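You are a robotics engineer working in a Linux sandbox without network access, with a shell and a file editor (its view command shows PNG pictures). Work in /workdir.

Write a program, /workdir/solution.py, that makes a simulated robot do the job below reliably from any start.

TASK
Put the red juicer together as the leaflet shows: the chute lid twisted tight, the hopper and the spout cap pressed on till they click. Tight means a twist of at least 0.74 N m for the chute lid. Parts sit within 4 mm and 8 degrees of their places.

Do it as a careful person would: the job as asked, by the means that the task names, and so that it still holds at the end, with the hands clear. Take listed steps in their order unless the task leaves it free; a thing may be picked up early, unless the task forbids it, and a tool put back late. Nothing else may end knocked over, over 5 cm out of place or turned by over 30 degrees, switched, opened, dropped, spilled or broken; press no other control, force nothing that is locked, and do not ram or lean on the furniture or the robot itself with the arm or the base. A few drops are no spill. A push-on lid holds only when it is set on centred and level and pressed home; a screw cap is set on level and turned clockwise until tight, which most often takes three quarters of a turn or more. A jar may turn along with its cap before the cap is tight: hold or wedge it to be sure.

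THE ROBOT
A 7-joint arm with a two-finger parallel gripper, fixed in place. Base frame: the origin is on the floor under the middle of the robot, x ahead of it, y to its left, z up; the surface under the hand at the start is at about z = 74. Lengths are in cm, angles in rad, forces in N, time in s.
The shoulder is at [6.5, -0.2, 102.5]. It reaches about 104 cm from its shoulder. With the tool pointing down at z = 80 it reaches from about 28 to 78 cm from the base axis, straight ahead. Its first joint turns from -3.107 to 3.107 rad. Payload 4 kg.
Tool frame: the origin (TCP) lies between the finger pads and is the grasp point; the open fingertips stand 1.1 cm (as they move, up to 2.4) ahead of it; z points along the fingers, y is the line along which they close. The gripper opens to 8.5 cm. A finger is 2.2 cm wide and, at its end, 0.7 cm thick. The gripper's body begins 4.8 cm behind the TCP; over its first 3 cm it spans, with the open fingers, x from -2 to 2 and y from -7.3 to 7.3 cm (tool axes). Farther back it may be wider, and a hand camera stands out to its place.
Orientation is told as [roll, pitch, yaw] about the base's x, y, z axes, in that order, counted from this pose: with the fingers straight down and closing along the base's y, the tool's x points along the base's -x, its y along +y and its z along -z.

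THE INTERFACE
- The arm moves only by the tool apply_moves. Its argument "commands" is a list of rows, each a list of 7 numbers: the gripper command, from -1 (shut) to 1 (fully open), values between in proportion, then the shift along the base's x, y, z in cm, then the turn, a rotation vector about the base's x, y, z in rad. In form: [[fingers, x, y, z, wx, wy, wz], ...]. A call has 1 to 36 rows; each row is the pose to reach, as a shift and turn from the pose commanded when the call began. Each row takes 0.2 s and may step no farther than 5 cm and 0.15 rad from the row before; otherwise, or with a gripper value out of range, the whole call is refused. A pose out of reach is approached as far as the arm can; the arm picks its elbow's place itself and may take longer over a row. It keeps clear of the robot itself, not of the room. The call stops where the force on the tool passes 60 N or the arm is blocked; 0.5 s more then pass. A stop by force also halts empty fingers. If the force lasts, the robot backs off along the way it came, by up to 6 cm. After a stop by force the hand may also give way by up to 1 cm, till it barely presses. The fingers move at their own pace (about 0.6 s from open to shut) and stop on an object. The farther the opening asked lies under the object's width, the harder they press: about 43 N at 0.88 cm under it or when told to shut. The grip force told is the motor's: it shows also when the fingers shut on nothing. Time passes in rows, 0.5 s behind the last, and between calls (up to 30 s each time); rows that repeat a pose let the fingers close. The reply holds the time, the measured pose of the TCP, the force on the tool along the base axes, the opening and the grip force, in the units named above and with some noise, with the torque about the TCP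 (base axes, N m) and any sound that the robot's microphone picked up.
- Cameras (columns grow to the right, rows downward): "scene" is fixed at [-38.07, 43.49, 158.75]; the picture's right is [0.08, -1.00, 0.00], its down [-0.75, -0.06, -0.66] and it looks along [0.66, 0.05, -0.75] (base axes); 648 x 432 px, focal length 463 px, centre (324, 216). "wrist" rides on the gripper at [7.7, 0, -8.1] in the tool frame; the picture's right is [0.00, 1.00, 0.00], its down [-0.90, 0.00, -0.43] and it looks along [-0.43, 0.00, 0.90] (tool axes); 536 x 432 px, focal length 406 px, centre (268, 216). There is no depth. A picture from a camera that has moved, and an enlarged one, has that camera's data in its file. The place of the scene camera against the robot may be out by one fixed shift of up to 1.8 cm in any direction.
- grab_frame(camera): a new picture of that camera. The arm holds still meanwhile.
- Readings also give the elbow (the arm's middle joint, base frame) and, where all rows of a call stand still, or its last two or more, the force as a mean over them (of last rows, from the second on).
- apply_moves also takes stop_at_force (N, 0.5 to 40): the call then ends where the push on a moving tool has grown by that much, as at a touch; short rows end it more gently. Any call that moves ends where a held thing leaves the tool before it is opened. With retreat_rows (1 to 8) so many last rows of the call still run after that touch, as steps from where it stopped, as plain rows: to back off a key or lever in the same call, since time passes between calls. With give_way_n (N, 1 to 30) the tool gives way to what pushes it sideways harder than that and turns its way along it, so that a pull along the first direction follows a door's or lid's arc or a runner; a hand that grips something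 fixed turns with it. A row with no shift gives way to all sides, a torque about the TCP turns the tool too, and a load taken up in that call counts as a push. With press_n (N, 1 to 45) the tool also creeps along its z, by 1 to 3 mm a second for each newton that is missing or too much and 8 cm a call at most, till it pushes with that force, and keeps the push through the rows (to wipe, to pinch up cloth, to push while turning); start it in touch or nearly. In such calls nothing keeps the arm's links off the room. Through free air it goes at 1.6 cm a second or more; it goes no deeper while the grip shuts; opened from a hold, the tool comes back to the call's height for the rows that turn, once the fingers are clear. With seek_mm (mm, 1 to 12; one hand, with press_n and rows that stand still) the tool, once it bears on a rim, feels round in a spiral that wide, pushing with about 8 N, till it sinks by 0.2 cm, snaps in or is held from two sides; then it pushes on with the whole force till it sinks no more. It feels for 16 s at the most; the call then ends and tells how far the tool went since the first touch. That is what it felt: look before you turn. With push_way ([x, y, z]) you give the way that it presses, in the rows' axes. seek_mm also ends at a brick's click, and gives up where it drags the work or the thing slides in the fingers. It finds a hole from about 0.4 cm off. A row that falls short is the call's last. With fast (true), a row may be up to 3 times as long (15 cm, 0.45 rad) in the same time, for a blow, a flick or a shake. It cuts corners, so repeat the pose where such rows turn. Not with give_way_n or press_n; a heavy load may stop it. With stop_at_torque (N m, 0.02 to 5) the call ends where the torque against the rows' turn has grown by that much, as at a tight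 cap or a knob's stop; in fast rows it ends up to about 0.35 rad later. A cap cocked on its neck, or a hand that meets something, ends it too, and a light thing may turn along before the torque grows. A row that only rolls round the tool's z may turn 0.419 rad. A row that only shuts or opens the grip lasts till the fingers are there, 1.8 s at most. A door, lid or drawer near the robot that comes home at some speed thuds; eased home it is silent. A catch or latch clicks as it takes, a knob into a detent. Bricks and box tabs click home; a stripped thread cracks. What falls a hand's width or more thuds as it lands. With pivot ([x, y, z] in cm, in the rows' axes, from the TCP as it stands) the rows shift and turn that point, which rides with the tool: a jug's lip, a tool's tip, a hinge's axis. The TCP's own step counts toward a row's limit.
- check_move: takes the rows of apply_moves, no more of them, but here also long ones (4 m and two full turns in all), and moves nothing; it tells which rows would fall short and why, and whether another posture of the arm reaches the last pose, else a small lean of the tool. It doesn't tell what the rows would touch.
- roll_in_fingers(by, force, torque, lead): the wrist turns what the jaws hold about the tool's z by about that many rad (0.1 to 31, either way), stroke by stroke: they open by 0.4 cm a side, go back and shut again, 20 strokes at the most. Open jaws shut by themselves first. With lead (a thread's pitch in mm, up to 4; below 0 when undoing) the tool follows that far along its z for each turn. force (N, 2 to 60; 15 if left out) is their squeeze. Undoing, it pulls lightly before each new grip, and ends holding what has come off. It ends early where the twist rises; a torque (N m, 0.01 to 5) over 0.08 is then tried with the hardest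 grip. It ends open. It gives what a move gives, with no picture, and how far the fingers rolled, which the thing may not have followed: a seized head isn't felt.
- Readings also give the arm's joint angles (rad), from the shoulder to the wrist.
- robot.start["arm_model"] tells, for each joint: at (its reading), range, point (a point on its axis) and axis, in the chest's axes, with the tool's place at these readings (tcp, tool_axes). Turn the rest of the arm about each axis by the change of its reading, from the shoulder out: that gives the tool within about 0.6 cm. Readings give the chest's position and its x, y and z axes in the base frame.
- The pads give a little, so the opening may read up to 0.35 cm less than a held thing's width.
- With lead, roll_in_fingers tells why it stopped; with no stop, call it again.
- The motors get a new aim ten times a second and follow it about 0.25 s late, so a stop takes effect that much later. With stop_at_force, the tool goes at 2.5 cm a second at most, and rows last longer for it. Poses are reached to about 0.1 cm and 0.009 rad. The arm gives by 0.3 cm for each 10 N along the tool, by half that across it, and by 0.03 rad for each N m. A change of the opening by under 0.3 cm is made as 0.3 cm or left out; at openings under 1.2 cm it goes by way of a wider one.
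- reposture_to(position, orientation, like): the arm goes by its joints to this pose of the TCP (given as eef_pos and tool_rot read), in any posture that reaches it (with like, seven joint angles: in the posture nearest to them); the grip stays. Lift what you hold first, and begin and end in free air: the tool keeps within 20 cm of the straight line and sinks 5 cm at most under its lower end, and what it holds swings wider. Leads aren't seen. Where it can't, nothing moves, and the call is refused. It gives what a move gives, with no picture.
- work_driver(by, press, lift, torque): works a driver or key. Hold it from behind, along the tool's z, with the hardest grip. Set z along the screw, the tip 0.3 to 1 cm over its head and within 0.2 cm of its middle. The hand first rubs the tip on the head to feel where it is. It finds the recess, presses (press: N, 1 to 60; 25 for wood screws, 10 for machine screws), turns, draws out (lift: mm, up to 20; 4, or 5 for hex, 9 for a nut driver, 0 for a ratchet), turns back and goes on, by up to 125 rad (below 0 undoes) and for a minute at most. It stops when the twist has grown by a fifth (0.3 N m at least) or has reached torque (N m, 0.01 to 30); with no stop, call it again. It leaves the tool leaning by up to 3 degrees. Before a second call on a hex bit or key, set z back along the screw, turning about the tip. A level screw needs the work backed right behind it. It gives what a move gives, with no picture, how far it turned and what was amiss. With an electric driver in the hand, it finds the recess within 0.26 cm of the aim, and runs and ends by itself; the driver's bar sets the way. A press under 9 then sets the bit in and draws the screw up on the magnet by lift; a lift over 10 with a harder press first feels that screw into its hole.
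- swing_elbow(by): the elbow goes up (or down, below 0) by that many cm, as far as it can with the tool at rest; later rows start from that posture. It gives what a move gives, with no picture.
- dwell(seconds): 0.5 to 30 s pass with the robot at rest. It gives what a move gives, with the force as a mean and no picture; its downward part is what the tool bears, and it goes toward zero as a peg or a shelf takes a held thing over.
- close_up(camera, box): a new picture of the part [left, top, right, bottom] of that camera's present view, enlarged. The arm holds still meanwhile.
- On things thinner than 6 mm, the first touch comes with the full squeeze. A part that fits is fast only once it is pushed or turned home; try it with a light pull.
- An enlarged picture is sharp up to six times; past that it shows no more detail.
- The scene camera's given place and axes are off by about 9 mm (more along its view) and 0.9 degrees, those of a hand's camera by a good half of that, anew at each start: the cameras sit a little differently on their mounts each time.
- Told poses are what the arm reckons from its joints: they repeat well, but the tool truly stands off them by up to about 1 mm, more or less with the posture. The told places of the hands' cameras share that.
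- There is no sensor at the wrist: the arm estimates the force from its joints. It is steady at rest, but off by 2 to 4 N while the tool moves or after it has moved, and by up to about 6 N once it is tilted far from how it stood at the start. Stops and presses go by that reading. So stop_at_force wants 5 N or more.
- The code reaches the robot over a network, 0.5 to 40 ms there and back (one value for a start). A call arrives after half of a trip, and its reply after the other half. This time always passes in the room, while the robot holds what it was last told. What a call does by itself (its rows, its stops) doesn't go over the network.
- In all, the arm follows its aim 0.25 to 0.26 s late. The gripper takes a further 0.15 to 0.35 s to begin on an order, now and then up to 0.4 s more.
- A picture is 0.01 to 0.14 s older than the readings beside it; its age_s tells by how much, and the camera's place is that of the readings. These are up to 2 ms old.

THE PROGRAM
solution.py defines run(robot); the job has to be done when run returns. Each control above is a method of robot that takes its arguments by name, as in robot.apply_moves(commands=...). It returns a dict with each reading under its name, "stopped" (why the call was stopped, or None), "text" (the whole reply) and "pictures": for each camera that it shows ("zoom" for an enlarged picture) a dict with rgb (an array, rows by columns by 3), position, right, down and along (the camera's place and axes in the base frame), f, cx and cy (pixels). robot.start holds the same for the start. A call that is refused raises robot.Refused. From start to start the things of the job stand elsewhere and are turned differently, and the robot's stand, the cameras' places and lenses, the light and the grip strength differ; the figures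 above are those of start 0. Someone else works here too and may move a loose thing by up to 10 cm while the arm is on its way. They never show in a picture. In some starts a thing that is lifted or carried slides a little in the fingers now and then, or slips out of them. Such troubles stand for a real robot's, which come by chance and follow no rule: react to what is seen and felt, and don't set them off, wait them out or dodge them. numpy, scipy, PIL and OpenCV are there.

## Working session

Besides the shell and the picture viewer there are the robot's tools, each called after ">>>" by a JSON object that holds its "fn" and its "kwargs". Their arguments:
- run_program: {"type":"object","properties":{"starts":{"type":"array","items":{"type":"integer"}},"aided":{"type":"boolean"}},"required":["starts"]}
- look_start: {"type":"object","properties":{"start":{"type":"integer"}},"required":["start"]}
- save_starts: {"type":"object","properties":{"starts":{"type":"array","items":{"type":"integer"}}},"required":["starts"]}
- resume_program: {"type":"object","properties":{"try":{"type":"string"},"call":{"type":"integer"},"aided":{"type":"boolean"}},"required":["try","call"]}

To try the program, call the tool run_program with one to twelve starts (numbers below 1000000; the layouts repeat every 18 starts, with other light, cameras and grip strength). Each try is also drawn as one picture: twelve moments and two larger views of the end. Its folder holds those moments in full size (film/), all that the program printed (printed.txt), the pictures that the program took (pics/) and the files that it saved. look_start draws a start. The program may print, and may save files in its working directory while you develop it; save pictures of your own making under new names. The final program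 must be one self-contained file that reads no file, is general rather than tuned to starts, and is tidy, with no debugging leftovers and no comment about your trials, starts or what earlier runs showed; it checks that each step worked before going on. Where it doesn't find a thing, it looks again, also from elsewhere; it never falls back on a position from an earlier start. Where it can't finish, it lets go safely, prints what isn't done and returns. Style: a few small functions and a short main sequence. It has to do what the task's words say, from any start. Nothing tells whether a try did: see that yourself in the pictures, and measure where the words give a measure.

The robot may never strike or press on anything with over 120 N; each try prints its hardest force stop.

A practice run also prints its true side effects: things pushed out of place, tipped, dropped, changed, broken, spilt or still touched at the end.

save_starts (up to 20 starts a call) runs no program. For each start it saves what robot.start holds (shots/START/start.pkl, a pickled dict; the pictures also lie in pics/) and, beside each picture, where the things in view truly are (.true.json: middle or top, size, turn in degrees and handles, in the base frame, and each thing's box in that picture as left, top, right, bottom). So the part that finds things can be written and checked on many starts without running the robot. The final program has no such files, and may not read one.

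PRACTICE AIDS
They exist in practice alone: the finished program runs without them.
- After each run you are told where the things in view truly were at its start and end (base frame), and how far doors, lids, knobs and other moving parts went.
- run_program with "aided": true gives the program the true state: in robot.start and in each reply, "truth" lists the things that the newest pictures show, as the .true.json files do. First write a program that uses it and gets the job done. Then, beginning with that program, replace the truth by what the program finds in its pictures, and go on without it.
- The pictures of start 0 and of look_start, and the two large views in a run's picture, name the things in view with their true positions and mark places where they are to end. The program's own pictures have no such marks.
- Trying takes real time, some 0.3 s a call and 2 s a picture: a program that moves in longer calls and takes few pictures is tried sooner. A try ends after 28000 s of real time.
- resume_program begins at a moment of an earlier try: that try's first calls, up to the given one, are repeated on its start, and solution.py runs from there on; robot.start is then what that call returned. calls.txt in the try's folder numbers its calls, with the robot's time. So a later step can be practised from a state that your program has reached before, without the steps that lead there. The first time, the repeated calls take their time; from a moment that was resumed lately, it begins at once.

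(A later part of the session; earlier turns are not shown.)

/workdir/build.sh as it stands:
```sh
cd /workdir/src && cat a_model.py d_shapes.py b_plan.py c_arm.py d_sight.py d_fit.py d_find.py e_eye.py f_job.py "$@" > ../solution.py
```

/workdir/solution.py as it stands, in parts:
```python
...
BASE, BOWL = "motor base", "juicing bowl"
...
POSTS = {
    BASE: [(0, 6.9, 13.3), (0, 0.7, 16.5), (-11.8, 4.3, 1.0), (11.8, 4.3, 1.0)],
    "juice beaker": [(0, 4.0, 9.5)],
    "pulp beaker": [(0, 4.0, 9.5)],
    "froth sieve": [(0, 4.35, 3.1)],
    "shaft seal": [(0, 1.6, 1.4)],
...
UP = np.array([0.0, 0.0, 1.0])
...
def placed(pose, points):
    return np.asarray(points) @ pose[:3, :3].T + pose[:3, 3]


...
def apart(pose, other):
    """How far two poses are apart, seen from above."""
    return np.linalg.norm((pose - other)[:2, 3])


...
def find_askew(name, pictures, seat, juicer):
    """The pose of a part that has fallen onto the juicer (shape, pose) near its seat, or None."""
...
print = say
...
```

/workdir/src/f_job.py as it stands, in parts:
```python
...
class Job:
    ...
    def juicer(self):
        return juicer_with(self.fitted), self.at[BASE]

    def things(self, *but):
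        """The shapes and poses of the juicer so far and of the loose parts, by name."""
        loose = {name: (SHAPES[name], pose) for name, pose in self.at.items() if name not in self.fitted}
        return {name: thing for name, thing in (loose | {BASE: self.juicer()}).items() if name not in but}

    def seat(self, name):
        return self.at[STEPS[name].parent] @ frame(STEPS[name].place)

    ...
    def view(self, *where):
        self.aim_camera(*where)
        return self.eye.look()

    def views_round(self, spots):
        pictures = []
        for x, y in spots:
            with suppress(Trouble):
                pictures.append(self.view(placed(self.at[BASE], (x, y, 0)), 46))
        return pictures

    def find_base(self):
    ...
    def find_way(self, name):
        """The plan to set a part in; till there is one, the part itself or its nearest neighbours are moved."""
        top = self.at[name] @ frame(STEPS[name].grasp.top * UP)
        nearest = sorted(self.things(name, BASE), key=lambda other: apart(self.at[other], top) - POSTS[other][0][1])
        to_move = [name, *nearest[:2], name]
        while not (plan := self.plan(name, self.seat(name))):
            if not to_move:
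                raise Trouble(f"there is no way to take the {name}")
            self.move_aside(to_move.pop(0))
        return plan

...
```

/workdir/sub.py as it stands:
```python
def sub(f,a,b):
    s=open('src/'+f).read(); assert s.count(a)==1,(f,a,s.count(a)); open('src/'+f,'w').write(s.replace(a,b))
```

```bash
cd /workdir && cat src/d_find.py src/e_eye.py src/c_arm.py
```

```text
# ---------------------------------------------------------------- finding

def table_point(picture, pixel, height=0.0):
    """The point that a pixel shows, taken to lie this high over the table."""
    ray = picture.camera[:3, :3] @ [*(pixel - picture.centre), picture.focal]
    return picture.camera[:3, 3] + ray * (TABLE + height - picture.camera[2, 3]) / ray[2]


def largest_patch(mask):
    """The columns and rows of a mask's largest patch, thin lines left out."""
    labels, _ = label(binary_opening(mask, np.ones((3, 3))))
    return np.argwhere(labels.T == np.bincount(labels.ravel(), minlength=2)[1:].argmax() + 1)


def largest_red_thing(picture):
    """The place on the table under it, as a list that is empty if there is none."""
    pixels = largest_patch(picture.tint[..., 1] > 0.45)
    return [table_point(picture, pixels.mean(0), 6) - 6 * UP] if len(pixels) > 100 else []


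def table_bounds(pictures, base):
    """Tall posts just beyond those edges of the table at which there may be a wall."""
    points = lattice((80, 80, 0, 0, 0, 0), 1.0)[..., :3].reshape(-1, 3)
    wood = np.any([(abs(picture.tints(base, points)) < [0.7, 0.09, 0.08]).all(-1) for picture in pictures], 0)
    cells = largest_patch(wood.reshape(161, 161).T) - 80
    (left, front), (right, back) = cells.min(0) - 4.5, cells.max(0) + 4.5
    posts = []
    for start, end in ((left, front), (left, back)), ((left, back), (right, back)), ((right, back), (right, front)):
        line = np.linspace((*start, 0), (*end, 0), 25)
        if np.any([picture.shows(base, line) for picture in pictures], 0).mean() > 0.4:
            posts += [(x, y, 3, 200) for x, y, _ in placed(base, line)]
    return np.reshape(posts, (-1, 4))


def likeness(shape, pictures, pose, hiders=()):
    """How well the colour at that pose suits the shape, from 0 to 1."""
    if shape.tint is None:
        return 1.0
    faces = [(r * np.cos(a), r * np.sin(a), z) for ends in zip(shape.section, shape.section[1:])
             for r, z in straight_line(ends, 1.0)[0] for a in TURNS[::4]]
    tints = np.vstack([picture.tints(pose, faces, hiders) for picture in pictures])
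    tints = tints[np.isfinite(tints[:, 0])]
    return np.exp(-(((np.median(tints, 0) - shape.tint) / [0.9, 0.4, 0.35]) ** 2).sum()) if len(tints) else 0.0


def candidates(shape, pictures, hiders=(), stance=np.eye(4)):
    """Places on the table where the shape may be, upright or in that stance, as (rating, pose)."""
    found = []
    for picture in pictures:
        middle = frame(table_point(picture, picture.centre), yaw=heading(picture.camera))
        reach = np.r_[picture.centre * np.linalg.norm(picture.eye(middle)) / picture.focal, 0, 0, 0, 0]
        count = int(200 / shape.section[0][0] ** 2)
        peaks = guesses(shape, picture, middle @ stance, reach, middle, round_only=True, count=count)
        for guess in [peak for peak in peaks if likeness(shape, [picture], peak) > 0.45][:2]:
            if all(apart(guess, pose) > 0.25 for _, pose in found):
                views = [view for view in pictures if view.shows(guess, [UP])[0]]
                support, pose = refine(shape, views, guess, (0.3, 0.3, 0, 0, 0, 0.1), frame(guess[:3, 3]), hiders,
                                       round_only=True)
                found.append((support * likeness(shape, views or [picture], pose, hiders), pose))
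    return found


def turned(shape, pictures, pose):
    """Turn a pose about its axis till what sticks out lies on edges and the marks lie on red; then refine it."""
    pictures, fine = [view for view in pictures if view.shows(pose, [UP])[0]], frame(yaw=np.radians(np.arange(-15, 15)))
    if not pictures:
        return 0.0, pose
    ratings, poses = [], []
    for middle in pose @ frame(yaw=TURNS[::3]):
        outlines = [Outline(picture, shape, middle).off_axis() for picture in pictures]
        points = sum(len(outline.points) for outline in outlines)
        edges = sum(outline.strength(middle @ fine, 1) for outline in outlines) / (points + 15)
        marks = np.reshape([placed(turn, shape.marks or np.zeros((0, 3))) for turn in fine], (-1, 3))
        red = np.nan_to_num([picture.tints(middle, marks)[:, 1].reshape(len(fine), -1) for picture in pictures])
        ratings += list(edges + 0.2 * red.sum((0, 2)) / max(len(shape.marks), 1))
        poses += list(middle @ fine)
    pose = poses[np.argmax(ratings)]
    return refine(shape, pictures, pose, (0.3, 0.3, 0, 0, 0, 0.03), pose)


def find_juicer(fitted, pictures, last_seen=()):
    """The pose of the base with these parts on it, or None."""
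    shape = juicer_with(fitted)
    fits = [turned(shape, pictures, pose) for _, pose in sorted(candidates(shape, pictures), key=first)[-2:]]
    fits += [refine(shape, pictures, pose, (0.3, 0.3, 0, 0, 0, 0.03), pose) for pose in last_seen]
    support, pose = max(fits, key=first, default=(0, None))
    return pose if support > 0.27 else None


def find_parts(names, pictures, juicer):
    """Ratings and poses of loose parts round the juicer (shape, pose): the surest first, and no two in one place."""
    finds = [(rating, name, pose) for name in names for rating, pose in candidates(SHAPES[name], pictures, [juicer])]
    found, taken = {}, [(juicer[1] @ frame(place_on_base(name)), POSTS[name][0][1])
                        for name in (BASE, "juice beaker", "pulp beaker") if name not in names]
    for rating, name, pose in sorted(finds, key=first, reverse=True):
        radius = POSTS[name][0][1]
        free = all(apart(pose, other) > radius + size - 1.5 for other, size in taken)
        if rating > 0.24 and free and name not in found:
            found[name] = rating, pose if STEPS[name].turns == 36 else turned(SHAPES[name], pictures, pose)[1]
            taken.append((pose, radius))
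    return found


def find_toppled(name, pictures, others):
    """The pose of a part that lies on its side on the table, or None."""
    shape, finds = SHAPES[name], []
    if name in TOPPLED:
        tipped = frame(pitch=TOPPLED[name])
        for stance in frame(yaw=TURNS) @ raised(tipped, -min(placed(tipped, (r, 0, z))[2] for r, z in shape.section)):
            finds += candidates(shape, pictures, others, stance)
    for rating, pose in sorted(finds, key=first, reverse=True):
        free = all(apart(pose @ frame(5 * UP), where) > other.section[0][0] + 2 for other, where in others)
        if rating > 0.24 and free:
            return pose
    return None


def find_askew(name, pictures, seat, juicer):
    """The pose of a part that has fallen onto the juicer (shape, pose) near its seat, or None."""
    shape, middle = SHAPES[name], frame(POSTS[name][-1][2] / 2 * UP)

    def best_of(poses, blur):
        outlines = [Outline(picture, shape, poses[len(poses) // 2], round_only=True, gap=14) for picture in pictures]
        strength = sum(outline.strength(poses, blur) for outline in outlines)
        pose, points = poses[strength.argmax()], sum(len(outline.points) for outline in outlines)
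        return strength.max() / (points + 15) * likeness(shape, pictures, pose), pose

    shifts = nudged(lattice((5, 5, 3.5, 0, 0, 0), 0.5).reshape(-1, 6)) @ raised(seat, 3.2) @ middle
    tilts = [frame(pitch=tilt, yaw=yaw) for tilt in np.arange(0, 1.8, 0.18)
             for yaw in np.linspace(0, 2 * np.pi, int(35 * np.sin(tilt)) + 1, endpoint=False)]
    rough = sorted((best_of(shifts @ tilt @ np.linalg.inv(middle), 3) for tilt in tilts), key=first)[-25:]
    near = middle @ nudged(lattice((0.8, 0.8, 0.8, 0.12, 0.12, 0), [0.2] * 3 + [0.06] * 3).reshape(-1, 6))
    _, pose = max((best_of(pose @ near @ np.linalg.inv(middle), 1) for _, pose in rough), key=first)
    support, pose = refine(shape, pictures, pose, (0.3, 0.3, 0.3, 0.05, 0.05, 0), pose @ middle, [juicer], True)
    return pose if support > 0.33 else None


class Eye:
    """The wrist camera, and what it tells of things whose place is nearly known."""

    def __init__(self, arm):
        self.arm, self.correction = arm, np.eye(4)
        self.mount = np.linalg.inv(arm.hand) @ told_camera(arm.robot.start["pictures"]["wrist"])

    def look(self):
        self.picture = Picture(self.arm.robot.grab_frame(camera="wrist")["pictures"]["wrist"], self.correction)
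        self.picture.mask_fingers(self.arm.hand, self.arm.width)
        return self.picture

    def locate(self, name, pose, reach, hiders, in_doubt=False):
        """Where a part stands, within that reach of a pose. In doubt its colour has to agree, too."""
        shape, turn = SHAPES[name], 0.06 * (name == BOWL or is_toppled(pose))
        spread, needed = (0.3, 0.3, 0.05, 0, 0, turn), 0.34 if shape.is_grey() else 0.15
        support, fit = best_fit(shape, self.look(), pose, (reach, reach, 0, 0, 0, turn), spread, hiders)
        if support < 0.3 or in_doubt and support * likeness(shape, [self.picture], fit) < needed:
            raise Trouble(f"the {name} is not where it should be")
        return raised(fit, pose[2, 3] - fit[2, 3])

    def grip(self, name, grip):
        """How a part now sits in the fingers."""
        hand, turn = self.arm.hand, 0.15 * (name == BOWL)
        pose, spread = hand @ np.linalg.inv(grip), (0.2, 0.1, 0.3, 0.01, 0.03, 0.4 * turn)
        support, fit = best_fit(SHAPES[name], self.look(), pose, (0.3, 0.2, 0.5, 0, 0.03, turn), spread, pivot=hand)
        slid = best_fit(SHAPES[name], self.picture, fit, (0.6, 0.15, 2.3, 0, 0.09, 0), spread, pivot=hand)
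        if slid[0] > support + 0.05:
            support, fit = slid
        if support < 0.3:
            raise Trouble(f"the {name} does not sit right in the fingers")
        return np.linalg.inv(fit) @ hand if turn or np.linalg.norm((fit - pose)[:3, 3]) > 0.42 else grip

    def has_moved(self, shape, pose, hiders, by=0.45):
        """Whether the last picture has a shape's place well in view, and does not show it there."""
        outline = Outline(self.picture, shape, pose, hiders)
        if len(outline.points) < 30 + 0.12 * outline.whole:
            return False
        support, fit = best_fit(shape, self.picture, pose, (0.2, 0.2, 0, 0, 0, 0), (0.2, 0.2, 0.03, 0, 0, 0.01), hiders)
        return support < 0.125 or apart(fit, pose) > by


# ---------------------------------------------------------------- the arm

class Arm:
    """Sends rows to the robot and keeps its newest readings."""

    def __init__(self, robot):
        self.robot = robot
        self.opening = 8.5
        self.held = 0.0   # width of what the fingers hold
        self.clicked = False
        self.note(robot.start)

    def note(self, reply):
        self.reply = reply
        self.hand = frame(reply["eef_pos"], *reply["tool_rot"]) @ FINGERS_DOWN
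        self.force, self.twist, self.width = np.array(reply["ft_force"]), reply["torque"][2], reply["grip_width"]
        self.clicked |= any(sound in reply["text"] for sound in ("heard: snap", "heard: click"))
        return reply["stopped"]

    def use(self, control, **arguments):
        """Call one of the robot's controls; returns why the arm was stopped, or None."""
        try:
            return self.note(control(**arguments))
        except self.robot.Refused as refusal:
            raise Trouble(f"a move was refused ({refusal})") from refusal

    def send(self, moves, **options):
        rows = [[self.opening / 4.25 - 1, *map(float, move)] for move in moves]
        return self.use(self.robot.apply_moves, commands=rows, **options)

    def move_to(self, hand):
        turn = Rotation.from_matrix(hand[:3, :3] @ self.hand[:3, :3].T).as_rotvec()
        return np.r_[hand[:3, 3] - self.hand[:3, 3], turn]

    def follow(self, path, step=3.5, **options):
        """Go through the poses in turn, as far as they are within reach; returns why the arm was stopped, or None."""
        corners = coordinates(np.array([self.hand, *path]))
        if len(path) == 1:
            corners[:, 5] = np.unwrap(corners[:, 5])
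        legs = np.diff(corners, axis=0)
        lengths = np.maximum(np.linalg.norm(legs[:, :3], axis=1) / step, np.linalg.norm(legs[:, 3:], axis=1) / 0.11)
        marks = np.r_[0, np.cumsum(lengths + 1e-6)]
        along = np.linspace(0, marks[-1], int(np.ceil(marks[-1])) + 1)[1:]
        hands = poses(np.stack([np.interp(along, marks, column) for column in corners.T], 1))
        for chunk in np.array_split(hands, int(np.ceil(len(hands) / 24))):
            stopped = self.send([self.move_to(hand) for hand in chunk], **options)
            if stopped or "out of reach" in self.reply["text"]:
                break
        return stopped

    def go(self, path, step=3.5):
        """Follow a way that ought to be free."""
        for _ in range(3):
            stopped = self.follow(path, step)
            if self.lost_hold():
                raise Trouble("the part has slipped out of the fingers")
            if not stopped:
                return
            if "left the tool" not in stopped:
                break
            path = path[np.argmin([np.linalg.norm(self.move_to(hand)) for hand in path]):]
        raise Trouble(f"the arm has {stopped}")

    def lost_hold(self):
        return self.width < self.held - 0.3

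    def settle(self, hand):
        """Take out what is left of the error at a pose in free air."""
        for _ in range(3):
            shift, turn = np.linalg.norm(self.move_to(hand).reshape(2, 3), axis=1)
            if shift > 3 or turn > 0.3:
                raise Trouble("the arm does not get there")
            if shift < 0.08 and turn < 0.008:
                return
            self.go([hand])

    def fingers(self, opening):
        self.opening = min(opening, 8.5)
        if self.send([np.zeros(6)] * 3):
            self.send([np.zeros(6)] * 3)

    def raise_elbow(self):
        """Bring the arm into its plain posture, with the tool at rest."""
        if abs(self.reply["joint angles"][2]) > 0.5:
            self.use(self.robot.swing_elbow, by=10)

    def is_contorted(self):
        joints = self.reply["joint angles"]
        return abs(joints[2]) > 0.6 or not 0.1 < joints[5] < 1.95 or self.hand[2, 2] > -0.65

    def unfold(self, toward):
        """Bring the hand up and high over the table toward that point, with the arm in its plain posture."""
        bearing = outward(toward) + np.pi
        over = SHOULDER + [42 * np.cos(bearing), 42 * np.sin(bearing), 15]
        for place in np.r_[self.hand[:2, 3], over[2]], over:
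            yaw = heading(self.hand @ FINGERS_DOWN) + outward(place) - outward(self.hand[:3, 3])
            self.go([frame(place, yaw=yaw) @ FINGERS_DOWN])
        with suppress(Trouble):
            self.use(self.robot.reposture_to, position=over.tolist(), orientation=[0, 0, outward(toward)],
                     like=[bearing, 0.25, 0, 1.15, 0, 1.75, 0])
```

```bash
cd /workdir && cat src/a_model.py && cat sub.py && diff -r old/src_042 src | head -120
```

```text
"""Put the red juicer together as its leaflet shows. Lengths in cm, angles in rad.

The parts are found by fitting their outlines to the wrist camera's pictures. Each is then taken, set in,
made fast and looked at again, in the leaflet's order. After a mishap the robot looks round and tries anew.
"""
from contextlib import suppress
from copy import copy
from dataclasses import dataclass
from functools import cache
from itertools import combinations, product
from operator import itemgetter

import cv2
import numpy as np
from scipy.ndimage import binary_opening, gaussian_filter, label, maximum_filter
from scipy.optimize import least_squares
from scipy.spatial.transform import Rotation

# ---------------------------------------------------------------- the juicer

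TABLE = 74.0
BASE, BOWL = "motor base", "juicing bowl"
TOPPLED = {"juice beaker": 1.526, "pulp beaker": 1.526, "cone strainer": 1.308, "screw auger": 1.3,
           "chute lid": 1.924, "food pusher": 1.49}  # the tilt of parts that can be taken up from lying on their side


@dataclass
class Grasp:
    """How a part is held: across its axis, or by its wall where an offset is given."""
    top: float            # height of the upper end of the contact
    depth: float          # how far the fingers reach down from there
    width: float          # opening that is read when they hold
    play: float           # how much wider they open to come near
    offset: float = 0.0   # radius of the wall
    lean: float = 0.0     # slope of the wall
    squeeze: float = 0.0  # opening asked for the hold


@dataclass
class Step:
    """Where a part goes."""
    parent: str
    place: tuple          # of its foot, in the parent's frame
    grasp: Grasp
    turns: int = 36       # in how many ways round it fits
    drop: float = 0.0     # let go this much higher, as the fingers do not fit into the bowl
    proud: float = 0.0    # stands this much higher till it is made fast


STEPS = {
    "juice beaker": Step(BASE, (-11.8, 0, 0.6), Grasp(9.5, 3.0, 7.9, 0.6)),
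    "pulp beaker": Step(BASE, (11.8, 0, 0.6), Grasp(9.5, 3.0, 7.9, 0.6)),
    "froth sieve": Step("juice beaker", (0, 0, 7.9), Grasp(3.1, 1.1, 7.2, 1.3)),
    "shaft seal": Step(BASE, (0, 0, 12.5), Grasp(1.4, 1.15, 3.0, 2.0, squeeze=2.87)),
    "juicing bowl": Step(BASE, (0, 0, 12.5), Grasp(7.2, 3.0, 0.45, 2.3, offset=5.74), turns=1),
    "spout cap": Step("juicing bowl", (-10.4, 0, 3.0), Grasp(1.8, 1.45, 2.35, 1.9)),
    "wiper cage": Step("juicing bowl", (0, 0, 1.1), Grasp(5.0, 0.9, 0.5, 2.0, offset=5.12), turns=2, drop=2.15),
    "cone strainer": Step("juicing bowl", (0, 0, 1.1), Grasp(5.6, 0.9, 0.5, 1.8, offset=4.23, lean=0.26), drop=1.4),
    "screw auger": Step(BASE, (0, 0, 14.0), Grasp(8.6, 2.1, 1.9, 2.6)),
    "chute lid": Step("juicing bowl", (0, 0, 6.3), Grasp(11.2, 3.6, 5.5, 2.1), proud=0.3),
    "feed hopper": Step("chute lid", (0, 0, 10.1), Grasp(4.4, 1.0, 0.5, 1.6, offset=4.87)),
    "food pusher": Step("feed hopper", (0, 0, -5.4), Grasp(11.0, 2.9, 3.0, 2.5)),
}

# The room that each part takes up, as upright posts: place along its x, radius, height.
POSTS = {
    BASE: [(0, 6.9, 13.3), (0, 0.7, 16.5), (-11.8, 4.3, 1.0), (11.8, 4.3, 1.0)],
    "juice beaker": [(0, 4.0, 9.5)],
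    "pulp beaker": [(0, 4.0, 9.5)],
    "froth sieve": [(0, 4.35, 3.1)],
    "shaft seal": [(0, 1.6, 1.4)],
    "juicing bowl": [(0, 5.9, 7.2), (-10.4, 1.2, 4.2), (-7.5, 1.1, 2.9), (7.5, 2.0, 4.0), (10, 2.0, 4.0)],
    "spout cap": [(0, 1.25, 2.1)],
    "wiper cage": [(0, 5.35, 5.0)],
    "cone strainer": [(0, 4.45, 5.6)],
    "screw auger": [(0, 3.75, 6.0), (0, 1.0, 8.8)],
    "chute lid": [(0, 6.3, 2.0), (0, 4.5, 3.3), (0, 2.7, 11.2)],
    "feed hopper": [(0, 5.1, 4.4)],
    "food pusher": [(0, 2.8, 7.6), (0, 1.5, 11.2)],
}


class Trouble(Exception):
    """A step did not go as it should."""


# ---------------------------------------------------------------- poses

UP = np.array([0.0, 0.0, 1.0])
FINGERS_DOWN = np.diag([-1.0, 1.0, -1.0, 1.0])
TURNS = np.arange(36) * np.pi / 18
first = itemgetter(0)


def frame(position=(0, 0, 0), roll=0.0, pitch=0.0, yaw=0.0):
    """A 4 x 4 pose from a place and turns about x, y and z; from arrays, an array of them."""
    angles = np.stack(np.broadcast_arrays(roll, pitch, yaw), -1)
    pose = np.tile(np.eye(4), np.broadcast_shapes(np.shape(position)[:-1], angles.shape[:-1]) + (1, 1))
    pose[..., :3, :3] = Rotation.from_euler("xyz", angles.reshape(-1, 3)).as_matrix().reshape(angles.shape + (3,))
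    pose[..., :3, 3] = position
    return pose


def raised(pose, by):
    return frame(by * UP) @ pose


def backed(hand, by):
    return hand @ frame(-by * UP)


def placed(pose, points):
    return np.asarray(points) @ pose[:3, :3].T + pose[:3, 3]


def heading(pose):
    return np.arctan2(pose[1, 0], pose[0, 0])


def is_toppled(pose):
    return pose[2, 2] < 0.9


def apart(pose, other):
    """How far two poses are apart, seen from above."""
    return np.linalg.norm((pose - other)[:2, 3])


def unit(vectors):
    return vectors / np.linalg.norm(vectors, axis=-1, keepdims=True)
def sub(f,a,b):
    s=open('src/'+f).read(); assert s.count(a)==1,(f,a,s.count(a)); open('src/'+f,'w').write(s.replace(a,b))
diff -r old/src_042/d_find.py src/d_find.py
107c107
<     """The pose of a part that lies on its side."""
---
>     """The pose of a part that lies on its side on the table, or None."""
117c117,137
<     raise Trouble(f"the {name} is nowhere to be seen")
---
>     return None
> 
> 
> def find_askew(name, pictures, seat, juicer):
>     """The pose of a part that has fallen onto the juicer (shape, pose) near its seat, or None."""
>     shape, middle = SHAPES[name], frame(POSTS[name][-1][2] / 2 * UP)
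> 
>     def best_of(poses, blur):
>         outlines = [Outline(picture, shape, poses[len(poses) // 2], round_only=True, gap=14) for picture in pictures]
>         strength = sum(outline.strength(poses, blur) for outline in outlines)
>         pose, points = poses[strength.argmax()], sum(len(outline.points) for outline in outlines)
>         return strength.max() / (points + 15) * likeness(shape, pictures, pose), pose
> 
>     shifts = nudged(lattice((5, 5, 3.5, 0, 0, 0), 0.5).reshape(-1, 6)) @ raised(seat, 3.2) @ middle
>     tilts = [frame(pitch=tilt, yaw=yaw) for tilt in np.arange(0, 1.8, 0.18)
>              for yaw in np.linspace(0, 2 * np.pi, int(35 * np.sin(tilt)) + 1, endpoint=False)]
>     rough = sorted((best_of(shifts @ tilt @ np.linalg.inv(middle), 3) for tilt in tilts), key=first)[-25:]
>     near = middle @ nudged(lattice((0.8, 0.8, 0.8, 0.12, 0.12, 0), [0.2] * 3 + [0.06] * 3).reshape(-1, 6))
>     _, pose = max((best_of(pose @ near @ np.linalg.inv(middle), 1) for _, pose in rough), key=first)
>     support, pose = refine(shape, pictures, pose, (0.3, 0.3, 0.3, 0.05, 0.05, 0), pose @ middle, [juicer], True)
>     return pose if support > 0.33 else None
diff -r old/src_042/f_job.py src/f_job.py
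346c346
<             self.at[name] = find_toppled(name, pictures, self.things().values())
---
>             self.at[name] = self.find_fallen(name, pictures)
347a348,357
> 
>     def find_fallen(self, name, pictures):
>         """The pose of a part that lies on the table or askew on the juicer."""
>         pose, seat = find_toppled(name, pictures, self.things().values()), self.seat(name)
>         if pose is None:
>             views = [self.view(seat[:3, 3] + 4 * UP, 30, turn, pitch) for turn, pitch in ((0, 0.4), (2, 0.1), (-2, 0.1))]
>             pose = find_askew(name, views, seat, self.juicer())
>         if pose is None:
>             raise Trouble(f"the {name} is nowhere to be seen")
>         return pose
Only in src: late.py
```

```bash
cd /workdir && export OMP_NUM_THREADS=1 OPENBLAS_NUM_THREADS=1 && cat > /tmp/e1.py <<'EOF'
from sub import sub
sub('f_job.py', '''    def views_round(self, spots):
        pictures = []
        for x, y in spots:
            with suppress(Trouble):
                pictures.append(self.view(placed(self.at[BASE], (x, y, 0)), 46))
        return pictures
''', '''    def views(self, wanted):
        """Those of the wanted views that the hand can get to."""
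        pictures = []
        for where in wanted:
            with suppress(Trouble):
                pictures.append(self.view(*where))
        return pictures

    def views_round(self, spots):
        return self.views((placed(self.at[BASE], (x, y, 0)), 46) for x, y in spots)
''')
sub('f_job.py', '''            views = [self.view(seat[:3, 3] + 4 * UP, 30, turn, pitch) for turn, pitch in ((0, 0.4), (2, 0.1), (-2, 0.1))]
            pose = find_askew(name, views, seat, self.juicer())
''', '''            views = self.views((seat[:3, 3] + 4 * UP, 30, *how) for how in ((0, 0.4), (2, 0.1), (-2, 0.1)))
            pose = find_askew(name, views, seat, self.juicer()) if views else None
''')
sub('f_job.py', '''        nearest = sorted(self.things(name, BASE), key=lambda other: apart(self.at[other], top) - POSTS[other][0][1])
        to_move = [name, *nearest[:2], name]
''', '''        gaps = sorted((apart(self.at[other], top) - POSTS[other][0][1], other) for other in self.things(name, BASE))
        to_move = [name, *[other for gap, other in gaps[:2] if gap < 18], name]
''')
EOF
PYTHONPATH=. python /tmp/e1.py && sh build.sh && python -c "import ast,sys; ast.parse(open('solution.py').read()); print('ok')" && awk 'length>120{print FILENAME": "FNR}' solution.py; wc -l solution.py; python -m pyflakes solution.py 2>&1 | head; cat src/d_shapes.py src/b_plan.py
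```

```text
ok
1309 solution.py
python3.13: No module named pyflakes


@dataclass
class Shape:
    """What a part looks like."""
    tint: tuple           # against the table: brightness, red over green, green over blue, as logarithms
    section: list         # of the body that is turned about its axis, as (radius, height)
    more: tuple = ()      # further such bodies, each as its place along x and its section
    edges: tuple = ()     # straight ones, from end to end
    marks: tuple = ()     # red or orange points that tell which way round it stands

    def bodies(self):
        return [(0, self.section), *self.more]

    def is_grey(self):
        return max(np.abs(self.tint[1:])) < 0.16


BEAKER = [(3.58, 0.2), (4.0, 9.5), (3.75, 9.5), (3.35, 0.4), (0, 0.4), (0, 0)]
TRAY = [(4.36, 0.1), (4.33, 1.0), (4.08, 1.0), (3.85, 0.55), (0, 0.55), (0, 0)]
SHAPES = {
    BASE: Shape(None, [(7.0, 0.3), (6.85, 6.0), (6.27, 12.4), (6.12, 13.33), (5.5, 13.33), (5.3, 12.52),
                       (0.62, 12.52), (0.43, 16.5), (0, 16.5), (0, 0)],
                more=((-11.8, TRAY), (11.8, TRAY)), marks=((0, -5.9, 12.5), (0, -6.1, 12.5))),
    "juice beaker": Shape((-0.15, -0.05, -0.03), BEAKER),
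    "pulp beaker": Shape((-1.15, -0.07, -0.12), BEAKER),
    "froth sieve": Shape((-0.22, -0.17, -0.02),
                         [(4.3, 1.9), (3.5, 1.9), (3.6, 3.1), (3.3, 3.1), (2.86, 0.1), (0, 0.1), (0, 0), (3.1, 0)]),
    "shaft seal": Shape((-0.5, 0.1, 0.63), [(1.59, 0.05), (1.59, 1.39), (0.69, 1.39), (0.72, 0)]),
    "juicing bowl": Shape(
        (-0.5, -0.06, -0.04), [(5.3, 0), (5.87, 1.3), (5.9, 7.2), (5.56, 7.2), (5.54, 1.15), (1.7, 1.12), (1.68, 0.2)],
        more=((-10.4, [(1.12, 1.0), (1.2, 3.0), (0.48, 3.0), (0.38, 4.15), (0, 4.15), (0, 1.0)]),),
        edges=tuple(((x, sign * y, z), (far_x, sign * y, far_z)) for sign in (1, -1)
                    for x, far_x, y, z, far_z in ((6.3, 11.3, 1.5, 3.05, 2.65), (-6.3, -9.0, 0.88, 2.35, 2.35)))),
    "spout cap": Shape((-0.4, -0.39, 0.18), [(1.15, 0.05), (1.19, 1.8), (0.9, 2.12), (0, 2.12), (0, 0)]),
    "wiper cage": Shape((-0.2, -0.06, -0.1), [(5.35, 3.45), (5.35, 5.0), (4.94, 5.0), (4.94, 3.45)],
                        more=((0, [(4.65, 0), (4.71, 0.5), (3.79, 0.5), (3.87, 0)]),),
                        marks=tuple((0, y, z) for y in (4.7, -4.7) for z in (1.2, 2.0, 2.8))),
    "cone strainer": Shape((-0.43, 0.16, 0.25), [(4.33, 4.83), (4.56, 5.8), (4.2, 5.8), (3.98, 4.83)],
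                           more=((0, [(3.0, 0), (3.2, 1.0), (2.88, 1.0), (2.72, 0.42), (1.72, 0.42), (1.74, 0)]),)),
    "screw auger": Shape((-1.0, -0.1, -0.15), [(2.33, 0), (3.74, 5.0), (0.98, 6.35), (0.94, 8.55), (0, 8.8), (0, 0)]),
    "chute lid": Shape((-0.53, -0.09, -0.06),
                       [(6.38, 0.2), (6.43, 1.35), (2.79, 4.25), (2.8, 11.2), (2.4, 11.2), (2.4, 3.6), (5.9, 0)]),
    "feed hopper": Shape((-0.73, 0.49, -0.18),
                         [(3.06, 0), (5.0, 3.0), (5.04, 4.4), (4.68, 4.4),
                          (4.7, 3.2), (3.01, 1.6), (2.35, 1.4), (2.85, 0)]),
    "food pusher": Shape((-0.1, -0.11, -0.13),
                         [(2.22, 0.25), (2.25, 7.0), (2.8, 7.45), (1.5, 8.25),
                          (1.5, 10.85), (1.2, 11.2), (0, 11.2), (0, 0)]),
}


def before(name):
    return list(STEPS)[:list(STEPS).index(name)]


def place_on_base(name):
    return np.zeros(3) if name == BASE else place_on_base(STEPS[name].parent) + STEPS[name].place


def juicer_with(names):
    """The shape of the base with these parts on it."""
    base = SHAPES[BASE]
    more, edges = list(base.more), []
    for name in names:
        place = place_on_base(name)
        more += [(x + place[0], [(r, z + place[2]) for r, z in section]) for x, section in SHAPES[name].bodies()]
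        edges += [place + ends for ends in SHAPES[name].edges]
    return Shape(None, base.section, more, edges, () if BOWL in names else base.marks)


# ---------------------------------------------------------------- reach and clearance

SHOULDER = np.array([6.0, 0.0, 102.5])
UPPER_ARM, FOREARM, WRIST_TO_TCP = 42.1, 31.4, 30.95
SAG = 1.5  # room for a part to slide down in the fingers


def tip_ahead(width):
    """How far the fingertips stand ahead of the TCP at this opening."""
    return 2.4 - 1.3 * (width / 8.5) ** 2


def outward(point):
    """The yaw at which the hand's camera faces away from the robot, over this point."""
    return np.arctan2(*(point - SHOULDER)[1::-1]) - np.pi


def wrist_and_forearm(hands):
    """For tool poses: the wrist's place from the shoulder, and the forearm's direction with the elbow up."""
    wrist = hands[..., :3, 3] - WRIST_TO_TCP * hands[..., :3, 2] - SHOULDER
    span = np.linalg.norm(wrist, axis=-1, keepdims=True)
    droop = np.arccos(np.clip((span ** 2 + FOREARM ** 2 - UPPER_ARM ** 2) / (2 * span * FOREARM), -1, 1))
    slope = np.arcsin(wrist[..., 2:] / span) - droop
    return wrist, np.cos(slope) * unit(wrist * [1, 1, 0]) + np.sin(slope) * UP


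def elbow_ahead(hands):
    """How far the elbow stands ahead of the shoulder. Right over it, the first joints wind up."""
    wrist, forearm = wrist_and_forearm(hands)
    return ((wrist - FOREARM * forearm) * unit(wrist * [1, 1, 0])).sum(-1)


def reachable(hands, spare=1.0):
    """Whether the arm gets to these tool poses with its joints clear of their ends, by a margin from 0 to 1."""
    wrist, forearm = wrist_and_forearm(hands)
    bend = np.arccos((forearm * hands[..., :3, 2]).sum(-1))
    hinge = unit(np.cross(forearm, hands[..., :3, 2]))
    roll = np.arccos(np.clip(-(hinge * hands[..., :3, 1]).sum(-1), -1, 1))
    span, away = np.linalg.norm(wrist, axis=-1), np.linalg.norm(wrist[..., :2], axis=-1)
    margins = [(72.7 - span) / 1.2, (span - 25) / 2, (away - 15) / 2,
               (bend - 0.2) / 0.15, (2.0 - bend) / 0.08, (2.75 - roll) / 0.15]
    return np.min(margins, 0) > spare


def hand_balls(width):
    """The hand, its camera and the wrist as balls (x, y, z, radius) in the tool frame."""
    side, tip = width / 2, tip_ahead(width)
    half = [(0.5, side + 0.4, tip - 0.7, 0.7), (-0.5, side + 0.4, tip - 0.7, 0.7),
            (0, side + 0.4, tip - 2.4, 1.2), (0, side + 1.3, tip - 5.2, 2.0),
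            (0, 4.6 + side / 6, -7.0, 2.0), (6.0, 2.5, -16.0, 2.6)]
    middle = [(0, 0, -8.0, 3.2), (8.3, 0, -9.4, 2.3), (-5.3, 0, -11.5, 2.3)]
    middle += [(0, 0, -back, 4.6) for back in (13, 19, 25, 31)]
    return np.array(half + [(x, -y, z, r) for x, y, z, r in half] + middle)


def laden_balls(name, grip):
    """The balls of the hand and of the foot of the part that it holds."""
    foot = [(x + (radius - 1) * np.cos(a), (radius - 1) * np.sin(a), 1.0 - SAG)
            for x, radius, _ in POSTS[name] for a in TURNS[::3 if radius > 3 else 9]]
    foot = np.c_[placed(np.linalg.inv(grip), foot), np.ones(len(foot))]
    return np.vstack([hand_balls(STEPS[name].grasp.width), foot])


def posts_of(name, pose):
    """The room that a part takes up at a pose, as upright posts (x, y, radius, top)."""
    if is_toppled(pose):
        return [(x, y, radius, z + radius) for _, radius, height in POSTS[name]
                for x, y, z in placed(pose, np.outer((0.2, 0.8), height * UP))]
    return [(*placed(pose, (x, 0, 0))[:2], radius, pose[2, 3] + height) for x, radius, height in POSTS[name]]


def clearance(hands, balls, posts):
    """For each tool pose: the least gap of the balls and the forearm to the posts."""
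    wrist, forearm = wrist_and_forearm(hands)
    arm = (SHOULDER + wrist)[..., None, :] - np.array([[8.0], [16], [24], [32]]) * forearm[..., None, :]
    centres = np.einsum("...ij,bj->...bi", hands[..., :3, :3], balls[:, :3]) + hands[..., None, :3, 3]
    x, y, z = np.moveaxis(np.concatenate([centres, arm], -2), -1, 0)[..., None]
    beside, above = np.hypot(x - posts[:, 0], y - posts[:, 1]) - posts[:, 2], z - posts[:, 3]
    gaps = np.hypot(beside.clip(0), above.clip(0)) + np.maximum(beside, above).clip(None, 0)
    return (gaps.min(-1, initial=99) - np.r_[balls[:, 3], [5.5] * 4]).min(-1)


def coordinates(hands):
    """Place, roll, pitch and yaw of tool poses; the yaw is counted within the wrist's range."""
    angles = Rotation.from_matrix((hands @ FINGERS_DOWN)[..., :3, :3]).as_euler("xyz")
    wrist, _ = wrist_and_forearm(hands)
    bearing = np.arctan2(wrist[..., 1], wrist[..., 0])
    angles[..., 2] = bearing - (bearing - angles[..., 2]) % (2 * np.pi)
    return np.concatenate([hands[..., :3, 3], angles], -1)


def poses(coords):
    """The reverse of coordinates."""
    return frame(coords[..., :3], *np.moveaxis(coords[..., 3:], -1, 0)) @ FINGERS_DOWN


def route(start, goal, balls, posts, walls, spare=1.0):
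    """Tool poses that go up, straight across and down, as low as clears everything; or None."""
    begin, last = coordinates(start), coordinates(goal)
    share = np.linspace(0, 1, 25)
    heights = np.arange(min(begin[2], last[2]), 130, 1.0)
    options = []
    for early, late in ((0, 1), (0.4, 1), (0, 0.6), (0.8, 1), (0, 0.2), (0.4, 0.6)):
        line = begin + share[:, None] * (last - begin)
        line[:, 3:] = begin[3:] + np.clip((share - early) / (late - early), 0, 1)[:, None] * (last - begin)[3:]
        grid = np.repeat(line[:, None], len(heights), 1)
        grid[..., 2] = heights
        lowest = np.where(clearance(poses(grid), balls, posts) < 1.5, heights + 1, heights[0]).max(1)
        lowest[[0, -1]] = np.maximum(lowest[[0, -1]], line[[0, -1], 2])
        lowest = np.maximum.reduce([lowest, np.r_[0, lowest[:-1]], np.r_[lowest[1:], 0]])
        line[:, 2] = np.minimum(np.maximum.accumulate(lowest), np.maximum.accumulate(lowest[::-1])[::-1])
        hands = poses(line)
        if reachable(hands, spare)[2:].all():
            gaps = clearance(hands, balls, walls)
            squeeze = min(3.0, gaps[0], gaps[-1]) - gaps.min()
            options.append((squeeze, [*hands, goal]))
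            if squeeze < 0.3:
                break
    return min(options, key=first)[1] if options else None


def grip_pose(grasp, yaw, pitch=0.0, side=1):
    """The tool's pose in the frame of the part that it holds."""
    depth = grasp.depth - 1.1 * abs(np.sin(pitch))
    past = min(depth / np.cos(pitch), 2.4)
    contact = frame((0, side * grasp.offset, grasp.top - depth + past * np.cos(pitch)), roll=-side * grasp.lean)
    return backed(frame(yaw=yaw) @ contact @ frame(pitch=pitch) @ FINGERS_DOWN, tip_ahead(grasp.width) - past)


def rating(ways, balls, posts, walls):
    """The cost of each of several ways (pose along the way, way, 4, 4): low where there is room."""
    gap = clearance(ways, balls, posts).min(0)
    cost = 60 * (0.3 - gap).clip(0) - gap.clip(None, 2.5) - clearance(ways, balls, walls).min(0).clip(-6, 4)
    return np.where(reachable(ways).all(0) & (gap > -0.3), cost, np.inf)


def spouts_aside(grips):
    """How far aside of the wrist camera's view the bowl's spouts are, which tell how it is turned."""
    spouts = np.linalg.inv(grips) @ np.transpose([(9, 0, 3, 1), (-9, 0, 3, 1)])
    return np.where(spouts[:, 0] > 0, abs(spouts[:, 1]), 9).min(1).clip(3, 9)


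def view_blocked(takes, posts):
    """How deep something stands in the wrist camera's view of a grip, from behind that grip."""
    sight = np.linspace((8, 0, -8, 1), (2, 0, 5, 1), 6)
    return (-clearance(backed(takes, 9), sight, posts)).clip(0, 2)


def awkwardness(takes):
    """A cost for jaws that do not close level, and for a hand that lies flat."""
    return 20 * abs(takes[:, 2, 1]) + 30 * (takes[:, 2, 2] + 0.72).clip(0)


def grip_options(name, pose, seat, rise, posts, posts_at_seat, walls):
    """Pairs of a grip and the seat turned to suit it, best first."""
    step, options = STEPS[name], []
    grasp = step.grasp
    fits = (np.arange(36)[:, None] - np.arange(36)) % (36 // step.turns) == 0
    if name == BOWL:
        fits &= abs(np.cos(TURNS))[:, None] > 0.6
    steepest = 84 if is_toppled(pose) and not grasp.offset else 42
    for pitch in np.radians(np.arange(-steepest, steepest + 1, 6)):
        for side in (1, -1) if grasp.offset else (1,):
            grips = grip_pose(grasp, TURNS, pitch, side)
            take, put = pose @ grips, raised(seat, step.drop) @ grips
            balls = hand_balls(grasp.width + grasp.play)
            to_take = rating(np.array([take, backed(take, 4), backed(take, 9), raised(take, 14)]), balls, posts, walls)
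            to_put = rating(np.array([put, raised(put, rise + 1), raised(backed(put, 7), 2)]),
                            balls, posts_at_seat, walls)
            to_take += view_blocked(take, posts) + awkwardness(take) + 0.7 * (name == BOWL) * spouts_aside(grips)
            yaw_take, yaw_put = coordinates(take)[:, 5], coordinates(put)[:, 5]
            cost = (to_take + 0.15 * abs(yaw_take + 2.3))[:, None] + to_put + 0.15 * abs(yaw_put + 2.3)
            cost += 8 * abs(pitch) + 0.3 * abs(yaw_take[:, None] - yaw_put)
            options += [(cost[i, j], grips[i], TURNS[j] - TURNS[i]) for i, j in np.argwhere(fits & np.isfinite(cost))]
    return [(grip, seat @ frame(yaw=turn)) for _, grip, turn in sorted(options, key=first)[:40]]


def viewpoint(mount, target, distance, posts, walls, yaw, pitch):
    """A free tool pose, near this yaw and pitch, whose camera looks at the target from that far."""
    yaws, pitches = (grid.ravel() for grid in np.meshgrid(TURNS - np.pi, np.arange(-0.2, 1.1, 0.1)))
    hands = frame(pitch=pitches, yaw=yaw + yaws) @ FINGERS_DOWN
    hands[:, :3, 3] = target - (hands @ mount @ [0, 0, distance, 1])[:, :3]
    cost = rating(hands[None], hand_balls(8.5), posts, walls) + 2 * abs(yaws) + 6 * abs(pitches - pitch)
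    cost += 0.4 * (6 - elbow_ahead(hands)).clip(0)
    if np.isinf(cost.min()):
        raise Trouble("there is no place to look from")
    return hands[cost.argmin()]
```

```bash
cd /workdir && cat src/d_sight.py src/d_fit.py
```

```text
# ---------------------------------------------------------------- pictures

def told_camera(data):
    """The pose of a picture's camera as the robot gives it; its axes are right, down and along."""
    camera = frame(data["position"])
    camera[:3, :3] = Rotation.from_matrix(np.column_stack([data["right"], data["down"], data["along"]])).as_matrix()
    return camera


def nudged(numbers):
    """A pose from a shift and a turn, six numbers or an array of them."""
    return frame(numbers[..., :3], *np.moveaxis(numbers[..., 3:], -1, 0))


def look_up(image, pixels):
    """An image's values at an array (rows, columns, 2) of pixel places; zero outside it."""
    if not pixels.size:
        return np.zeros(pixels.shape[:2] + image.shape[2:], image.dtype)
    return cv2.remap(image, (pixels - 0.5).astype(np.float32), None, cv2.INTER_LINEAR)


class Picture:
    """A camera's picture, with the place of the camera and the edges in it."""

    def __init__(self, data, correction):
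        self.told = told_camera(data)
        self.camera, self.focal, self.centre = self.told @ correction, data["f"], np.array([data["cx"], data["cy"]])
        tone = gaussian_filter(np.log(np.asarray(data["rgb"], np.float32) + 25), (0.9, 0.9, 0))
        self.free = np.pad(np.ones(np.subtract(tone.shape[:2], 8), np.float32), 4)
        self.tint = tone @ np.float32([[1 / 3, 1, 0], [1 / 3, -1, 1], [1 / 3, 0, -1]])
        self.tint -= np.median(self.tint[self.tint[..., 0] >= np.quantile(self.tint[..., 0], 0.6)], 0)
        down, right = np.gradient(tone, axis=(0, 1))
        strength = np.sqrt((right ** 2 + down ** 2).sum(-1)) + 1e-6
        around, grain = gaussian_filter(strength, 3), np.median(strength)
        weight = (strength - 0.7 * around).clip(0) / (0.6 * strength + 1.5 * grain) / strength ** 2
        # The edges' normals with their angle doubled, so that either sign of the contrast counts alike.
        self.edges = np.stack([(right ** 2 - down ** 2).sum(-1), (2 * right * down).sum(-1)], -1) * weight[..., None]
        self.blurred = {}

    def mask_fingers(self, hand, opening):
        side, tip = opening / 2, tip_ahead(opening)
        finger = [(1.2, side - 0.1, side + 1.0, tip), (1.2, side - 0.1, side + 1.6, tip - 4.0)]
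        link = [(1.7, side, side + 1.9, tip - 3.4), (2.0, side, side + 3.8, tip - 6.5)]
        for sign, ends in product((1, -1), (finger, link)):
            corners = [(x, sign * y, z) for wide, near, far, z in ends for x in (wide, -wide) for y in (near, far)]
            cv2.fillConvexPoly(self.free, cv2.convexHull(self.pixels(hand, corners).astype(np.int32)), 0)

    def pixels(self, poses, points, camera=None):
        """Where points of a part show, for one pose of it or an array of them."""
        lens = np.array([[self.focal, 0, self.centre[0], 0], [0, self.focal, self.centre[1], 0], [0, 0, 1, 0]])
        views = (lens @ np.linalg.inv(self.camera if camera is None else camera) @ poses).astype(poses.dtype)
        column, row, depth = np.moveaxis(views, -2, 0) @ np.c_[points, np.ones(len(points))].T.astype(views.dtype)
        depth = depth.clip(0.1)
        return np.stack([column / depth, row / depth], -1)

    def eye(self, pose):
        return (np.linalg.inv(pose) @ self.camera)[:3, 3]

    def shows(self, pose, points, hiders=()):
        """Which points are in the picture, and not behind the fingers or these (shape, pose)."""
        seen = look_up(self.free, self.pixels(pose, points)[None])[0] > 0.5
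        for shape, where in hiders:
            seen &= ~hidden(shape, placed(np.linalg.inv(where) @ pose, points), self.eye(where))
        return seen

    def tints(self, pose, points, hiders=()):
        """Brightness, red over green and green over blue at these points, counted from the table's; or NaN."""
        tints = look_up(self.tint, self.pixels(pose, points)[None])[0]
        return np.where(self.shows(pose, points, hiders)[:, None], tints, np.nan)

    def edge_strength(self, pixels, normals, blur=0):
        """How clearly there is an edge with these normals at pixels (any number, point, 2)."""
        if blur not in self.blurred:
            self.blurred[blur] = gaussian_filter(self.edges * self.free[..., None], (blur, blur, 0))
        edges, (x, y) = look_up(self.blurred[blur], pixels), normals.T.astype(np.float32)
        return edges[..., 0] * (x * x - y * y) + edges[..., 1] * 2 * x * y


# ---------------------------------------------------------------- outlines

@cache
def section_image(section):
    """A body's section, filled, with 20 pixels to the cm and a margin of 1 cm."""
    image = np.zeros((720, 200), np.uint8)
    cv2.fillPoly(image, [np.round((np.array(section) + [0, 1]) * 20).astype(np.int32)], 1)
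    return cv2.erode(image, np.ones((3, 3), np.uint8))


def hidden(shape, points, eye):
    """Which points a shape hides from the eye; all in the shape's frame."""
    top, ways = max(z for _, section in shape.bodies() for _, z in section), unit(eye - points)
    length = ((top - points[:, 2]) / ways[:, 2].clip(0.3)).max(initial=1)
    rays = points[:, None] + ways[:, None] * np.arange(0.2, min(length, 34), 0.15)[:, None]
    covered = np.zeros(len(points), bool)
    for x, section in shape.bodies():
        places = np.stack([np.hypot(rays[..., 0] - x, rays[..., 1]), rays[..., 2] + 1], -1)
        covered |= look_up(section_image(tuple(section)), 20 * places + 0.5).any(1)
    return covered


def straight_line(ends, spacing):
    """Points and directions along a straight edge."""
    along = np.subtract(ends[1], ends[0])
    points = np.linspace(*ends, int(np.linalg.norm(along) / spacing) + 3)[1:-1]
    return points, np.tile(unit(along), (len(points), 1))


def lathe_lines(x, section, eye, spacing):
    """Points and directions along a body's rings, and along its sides as the eye sees them."""
    away, bearing = np.hypot(eye[0] - x, eye[1]), np.arctan2(eye[1], eye[0] - x)
    for (r, z), (next_r, next_z) in zip(section, section[1:] + section[:1]):
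        if r > 0:
            a = np.linspace(0, 2 * np.pi, int(2 * np.pi * r / spacing) + 6, endpoint=False)
            yield np.c_[x + r * np.cos(a), r * np.sin(a), 0 * a + z], np.c_[-np.sin(a), np.cos(a), 0 * a]
        grazing = (next_z - z) * r + (next_r - r) * (eye[2] - z)
        if r > 0 and next_z - z > 0.9 and abs(grazing) < (next_z - z) * away:
            for a in bearing + np.array([1, -1]) * np.arccos(grazing / ((next_z - z) * away)):
                yield straight_line([(x + r * np.cos(a), r * np.sin(a), z),
                                     (x + next_r * np.cos(a), next_r * np.sin(a), next_z)], 2 * spacing)


class Outline:
    """The edges of a shape that a picture should show, with the shape at about this pose."""

    def __init__(self, picture, shape, pose, hiders=(), round_only=False, gap=6):
        self.picture, self.pose = picture, pose
        eye = picture.eye(pose)
        self.scale = picture.focal / np.linalg.norm(eye - max(z for _, z in shape.section) * UP)
        spacing = gap / self.scale
        lines = [(*line, x == 0) for x, section in shape.bodies() for line in lathe_lines(x, section, eye, spacing)]
        lines += [(*straight_line(ends, 0.5 * spacing), False) for ends in shape.edges]
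        points, directions, centred = zip(*(line for line in lines if line[2] or not round_only))
        centred, points = np.repeat(centred, [len(line) for line in points]), np.vstack(points)
        seen = ~hidden(shape, points, eye)
        self.whole = seen.sum()
        seen &= picture.shows(pose, points, hiders)
        self.points, self.centred = points[seen], centred[seen]
        along = picture.pixels(pose, points + 0.01 * np.vstack(directions)) - picture.pixels(pose, points)
        self.normals = unit(along)[seen, ::-1] * [1, -1]

    def off_axis(self):
        kept = ~self.centred
        self.points, self.normals, self.centred = self.points[kept], self.normals[kept], self.centred[kept]
        return self

    def strength(self, poses, blur=0):
        """For each of many poses: the sum of the edges that lie under the outline."""
        batches = np.array_split(poses.astype(np.float32), len(poses) // 300 + 1)
        outlines = (self.picture.pixels(batch, self.points) for batch in batches)
        return np.concatenate([self.picture.edge_strength(pixels, self.normals, blur).sum(1) for pixels in outlines])

    def match(self, pose, reach):
        """Find the edge next to each point, so many pixels away at most."""
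        steps = np.linspace(-reach - 0.5, reach + 0.5, int(4 * reach) + 3)
        pixels = self.picture.pixels(pose, self.points)
        profile = self.picture.edge_strength(pixels + steps[:, None, None] * self.normals, self.normals)
        best, each = (profile * (1 - 0.4 * (steps[:, None] / reach) ** 2))[1:-1].argmax(0) + 1, np.arange(len(pixels))
        near = profile[np.clip(best + np.arange(-2, 3)[:, None], 0, len(steps) - 1), each].clip(0) + 1e-6
        self.found = pixels + (steps[best] + np.linspace(-1, 1, 5) @ near / near.sum(0))[:, None] * self.normals
        self.weights = profile[best, each].clip(0, 1) ** 2

    def misses(self, pose, camera=None):
        """How many pixels the outline lies off the edges that were found."""
        unspun = placed(frame(yaw=-heading(np.linalg.inv(self.pose) @ pose)), self.points)
        pixels = self.picture.pixels(pose, np.where(self.centred[:, None], unspun, self.points), camera)
        return self.weights * ((pixels - self.found) * self.normals).sum(1)


# ---------------------------------------------------------------- fitting

def lattice(reach, step):
    """All shifts and turns within six reaches, in these steps."""
    axes = [np.arange(-round(r / s), round(r / s) + 1) * s for r, s in zip(reach, np.broadcast_to(step, 6))]
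    return np.stack(np.meshgrid(*axes, indexing="ij"), -1)


def guesses(shape, picture, pose, reach, pivot, hiders=(), round_only=False, count=3):
    """The poses, within that reach about the pivot, at which most edges lie under the shape's outline."""
    outline = Outline(picture, shape, pose, hiders, round_only, gap=8)
    if len(outline.points) < 10:
        return []
    offsets = lattice(reach, np.repeat([3.3, 0.45], 3) / outline.scale)
    poses = pivot @ nudged(offsets.reshape(-1, 6)) @ np.linalg.inv(pivot) @ pose
    strength = outline.strength(poses, 1.5)
    tops = np.flatnonzero(strength == maximum_filter(strength.reshape(offsets.shape[:-1]), 5).ravel())
    return list(poses[tops[np.argsort(-strength[tops])[:count]]])


def refine(shape, pictures, pose, spread, pivot, hiders=(), round_only=False):
    """Draw a shape's outline onto the edges near it, by shifts and turns about the pivot of about that spread.

    Returns how well the edges then support it, from 0 to 1, and the pose.
    """
    numbers, inside = np.zeros(6), np.linalg.inv(pivot) @ pose
    outlines = [Outline(picture, shape, pose, hiders, round_only) for picture in pictures]
    outlines = [outline for outline in outlines if len(outline.points) > 0.1 * outline.whole]

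    def misses(numbers):
        moved = pivot @ nudged(numbers * spread) @ inside
        return np.concatenate([numbers] + [outline.misses(moved) for outline in outlines])

    for reach in (3, 2, 1.5):
        for outline in outlines:
            outline.match(pose, reach)
        numbers = least_squares(misses, numbers, loss="soft_l1", f_scale=0.5, ftol=1e-3).x
        pose = pivot @ nudged(numbers * spread) @ inside
    points = sum(len(outline.points) for outline in outlines)
    return sum(outline.strength(pose[None])[0] for outline in outlines) / (points + 15), pose


def best_fit(shape, picture, pose, reach, spread, hiders=(), pivot=None):
    """Search within a reach and refine, about a pivot or the upright; returns the support and the pose."""
    pivot = frame(pose[:3, 3]) if pivot is None else pivot
    starts = [pose] + guesses(shape, picture, pose, reach, pivot, hiders, count=5)
    return max((refine(shape, [picture], start, spread, pivot, hiders) for start in starts), key=first)


def calibrate(pictures, base):
    """Correct the camera's place on the wrist so that all pictures of the base agree.

    Returns the least support in any picture, and the correction.
    """
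    outlines = []
    for picture in pictures:
        outline = Outline(picture, SHAPES[BASE], base)
        if len(outline.points) > 0.5 * outline.whole:
            _, fit = best_fit(SHAPES[BASE], picture, base, (1.8, 1.8, 1.2, 0, 0, 0), (0.3, 0.3, 0.3, 0.01, 0.01, 0.03))
            outline.match(fit, 1.5)
            outlines.append(outline)

    def unpack(numbers):
        return nudged(numbers[:6] * np.repeat([0.5, 0.008], 3)), base @ frame([*numbers[6:8], 0], yaw=0.05 * numbers[8])

    def misses(numbers):
        correction, pose = unpack(numbers)
        return np.concatenate([2 * numbers] + [each.misses(pose, each.picture.told @ correction) for each in outlines])

    numbers = np.zeros(9)
    for reach in (3, 2, 1.5):
        numbers = least_squares(misses, numbers, loss="soft_l1", f_scale=0.5, ftol=1e-4).x
        correction, pose = unpack(numbers)
        for picture in pictures:
            picture.camera = picture.told @ correction
        for outline in outlines:
            outline.match(pose, reach)
    return min((outline.strength(pose[None])[0] / len(outline.points) for outline in outlines), default=0), correction
```

```bash
cd /workdir && rm -rf old/src_044 && cp -r src old/src_044 && cp solution.py old/solution_044.py
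```

```text
(no output)
```

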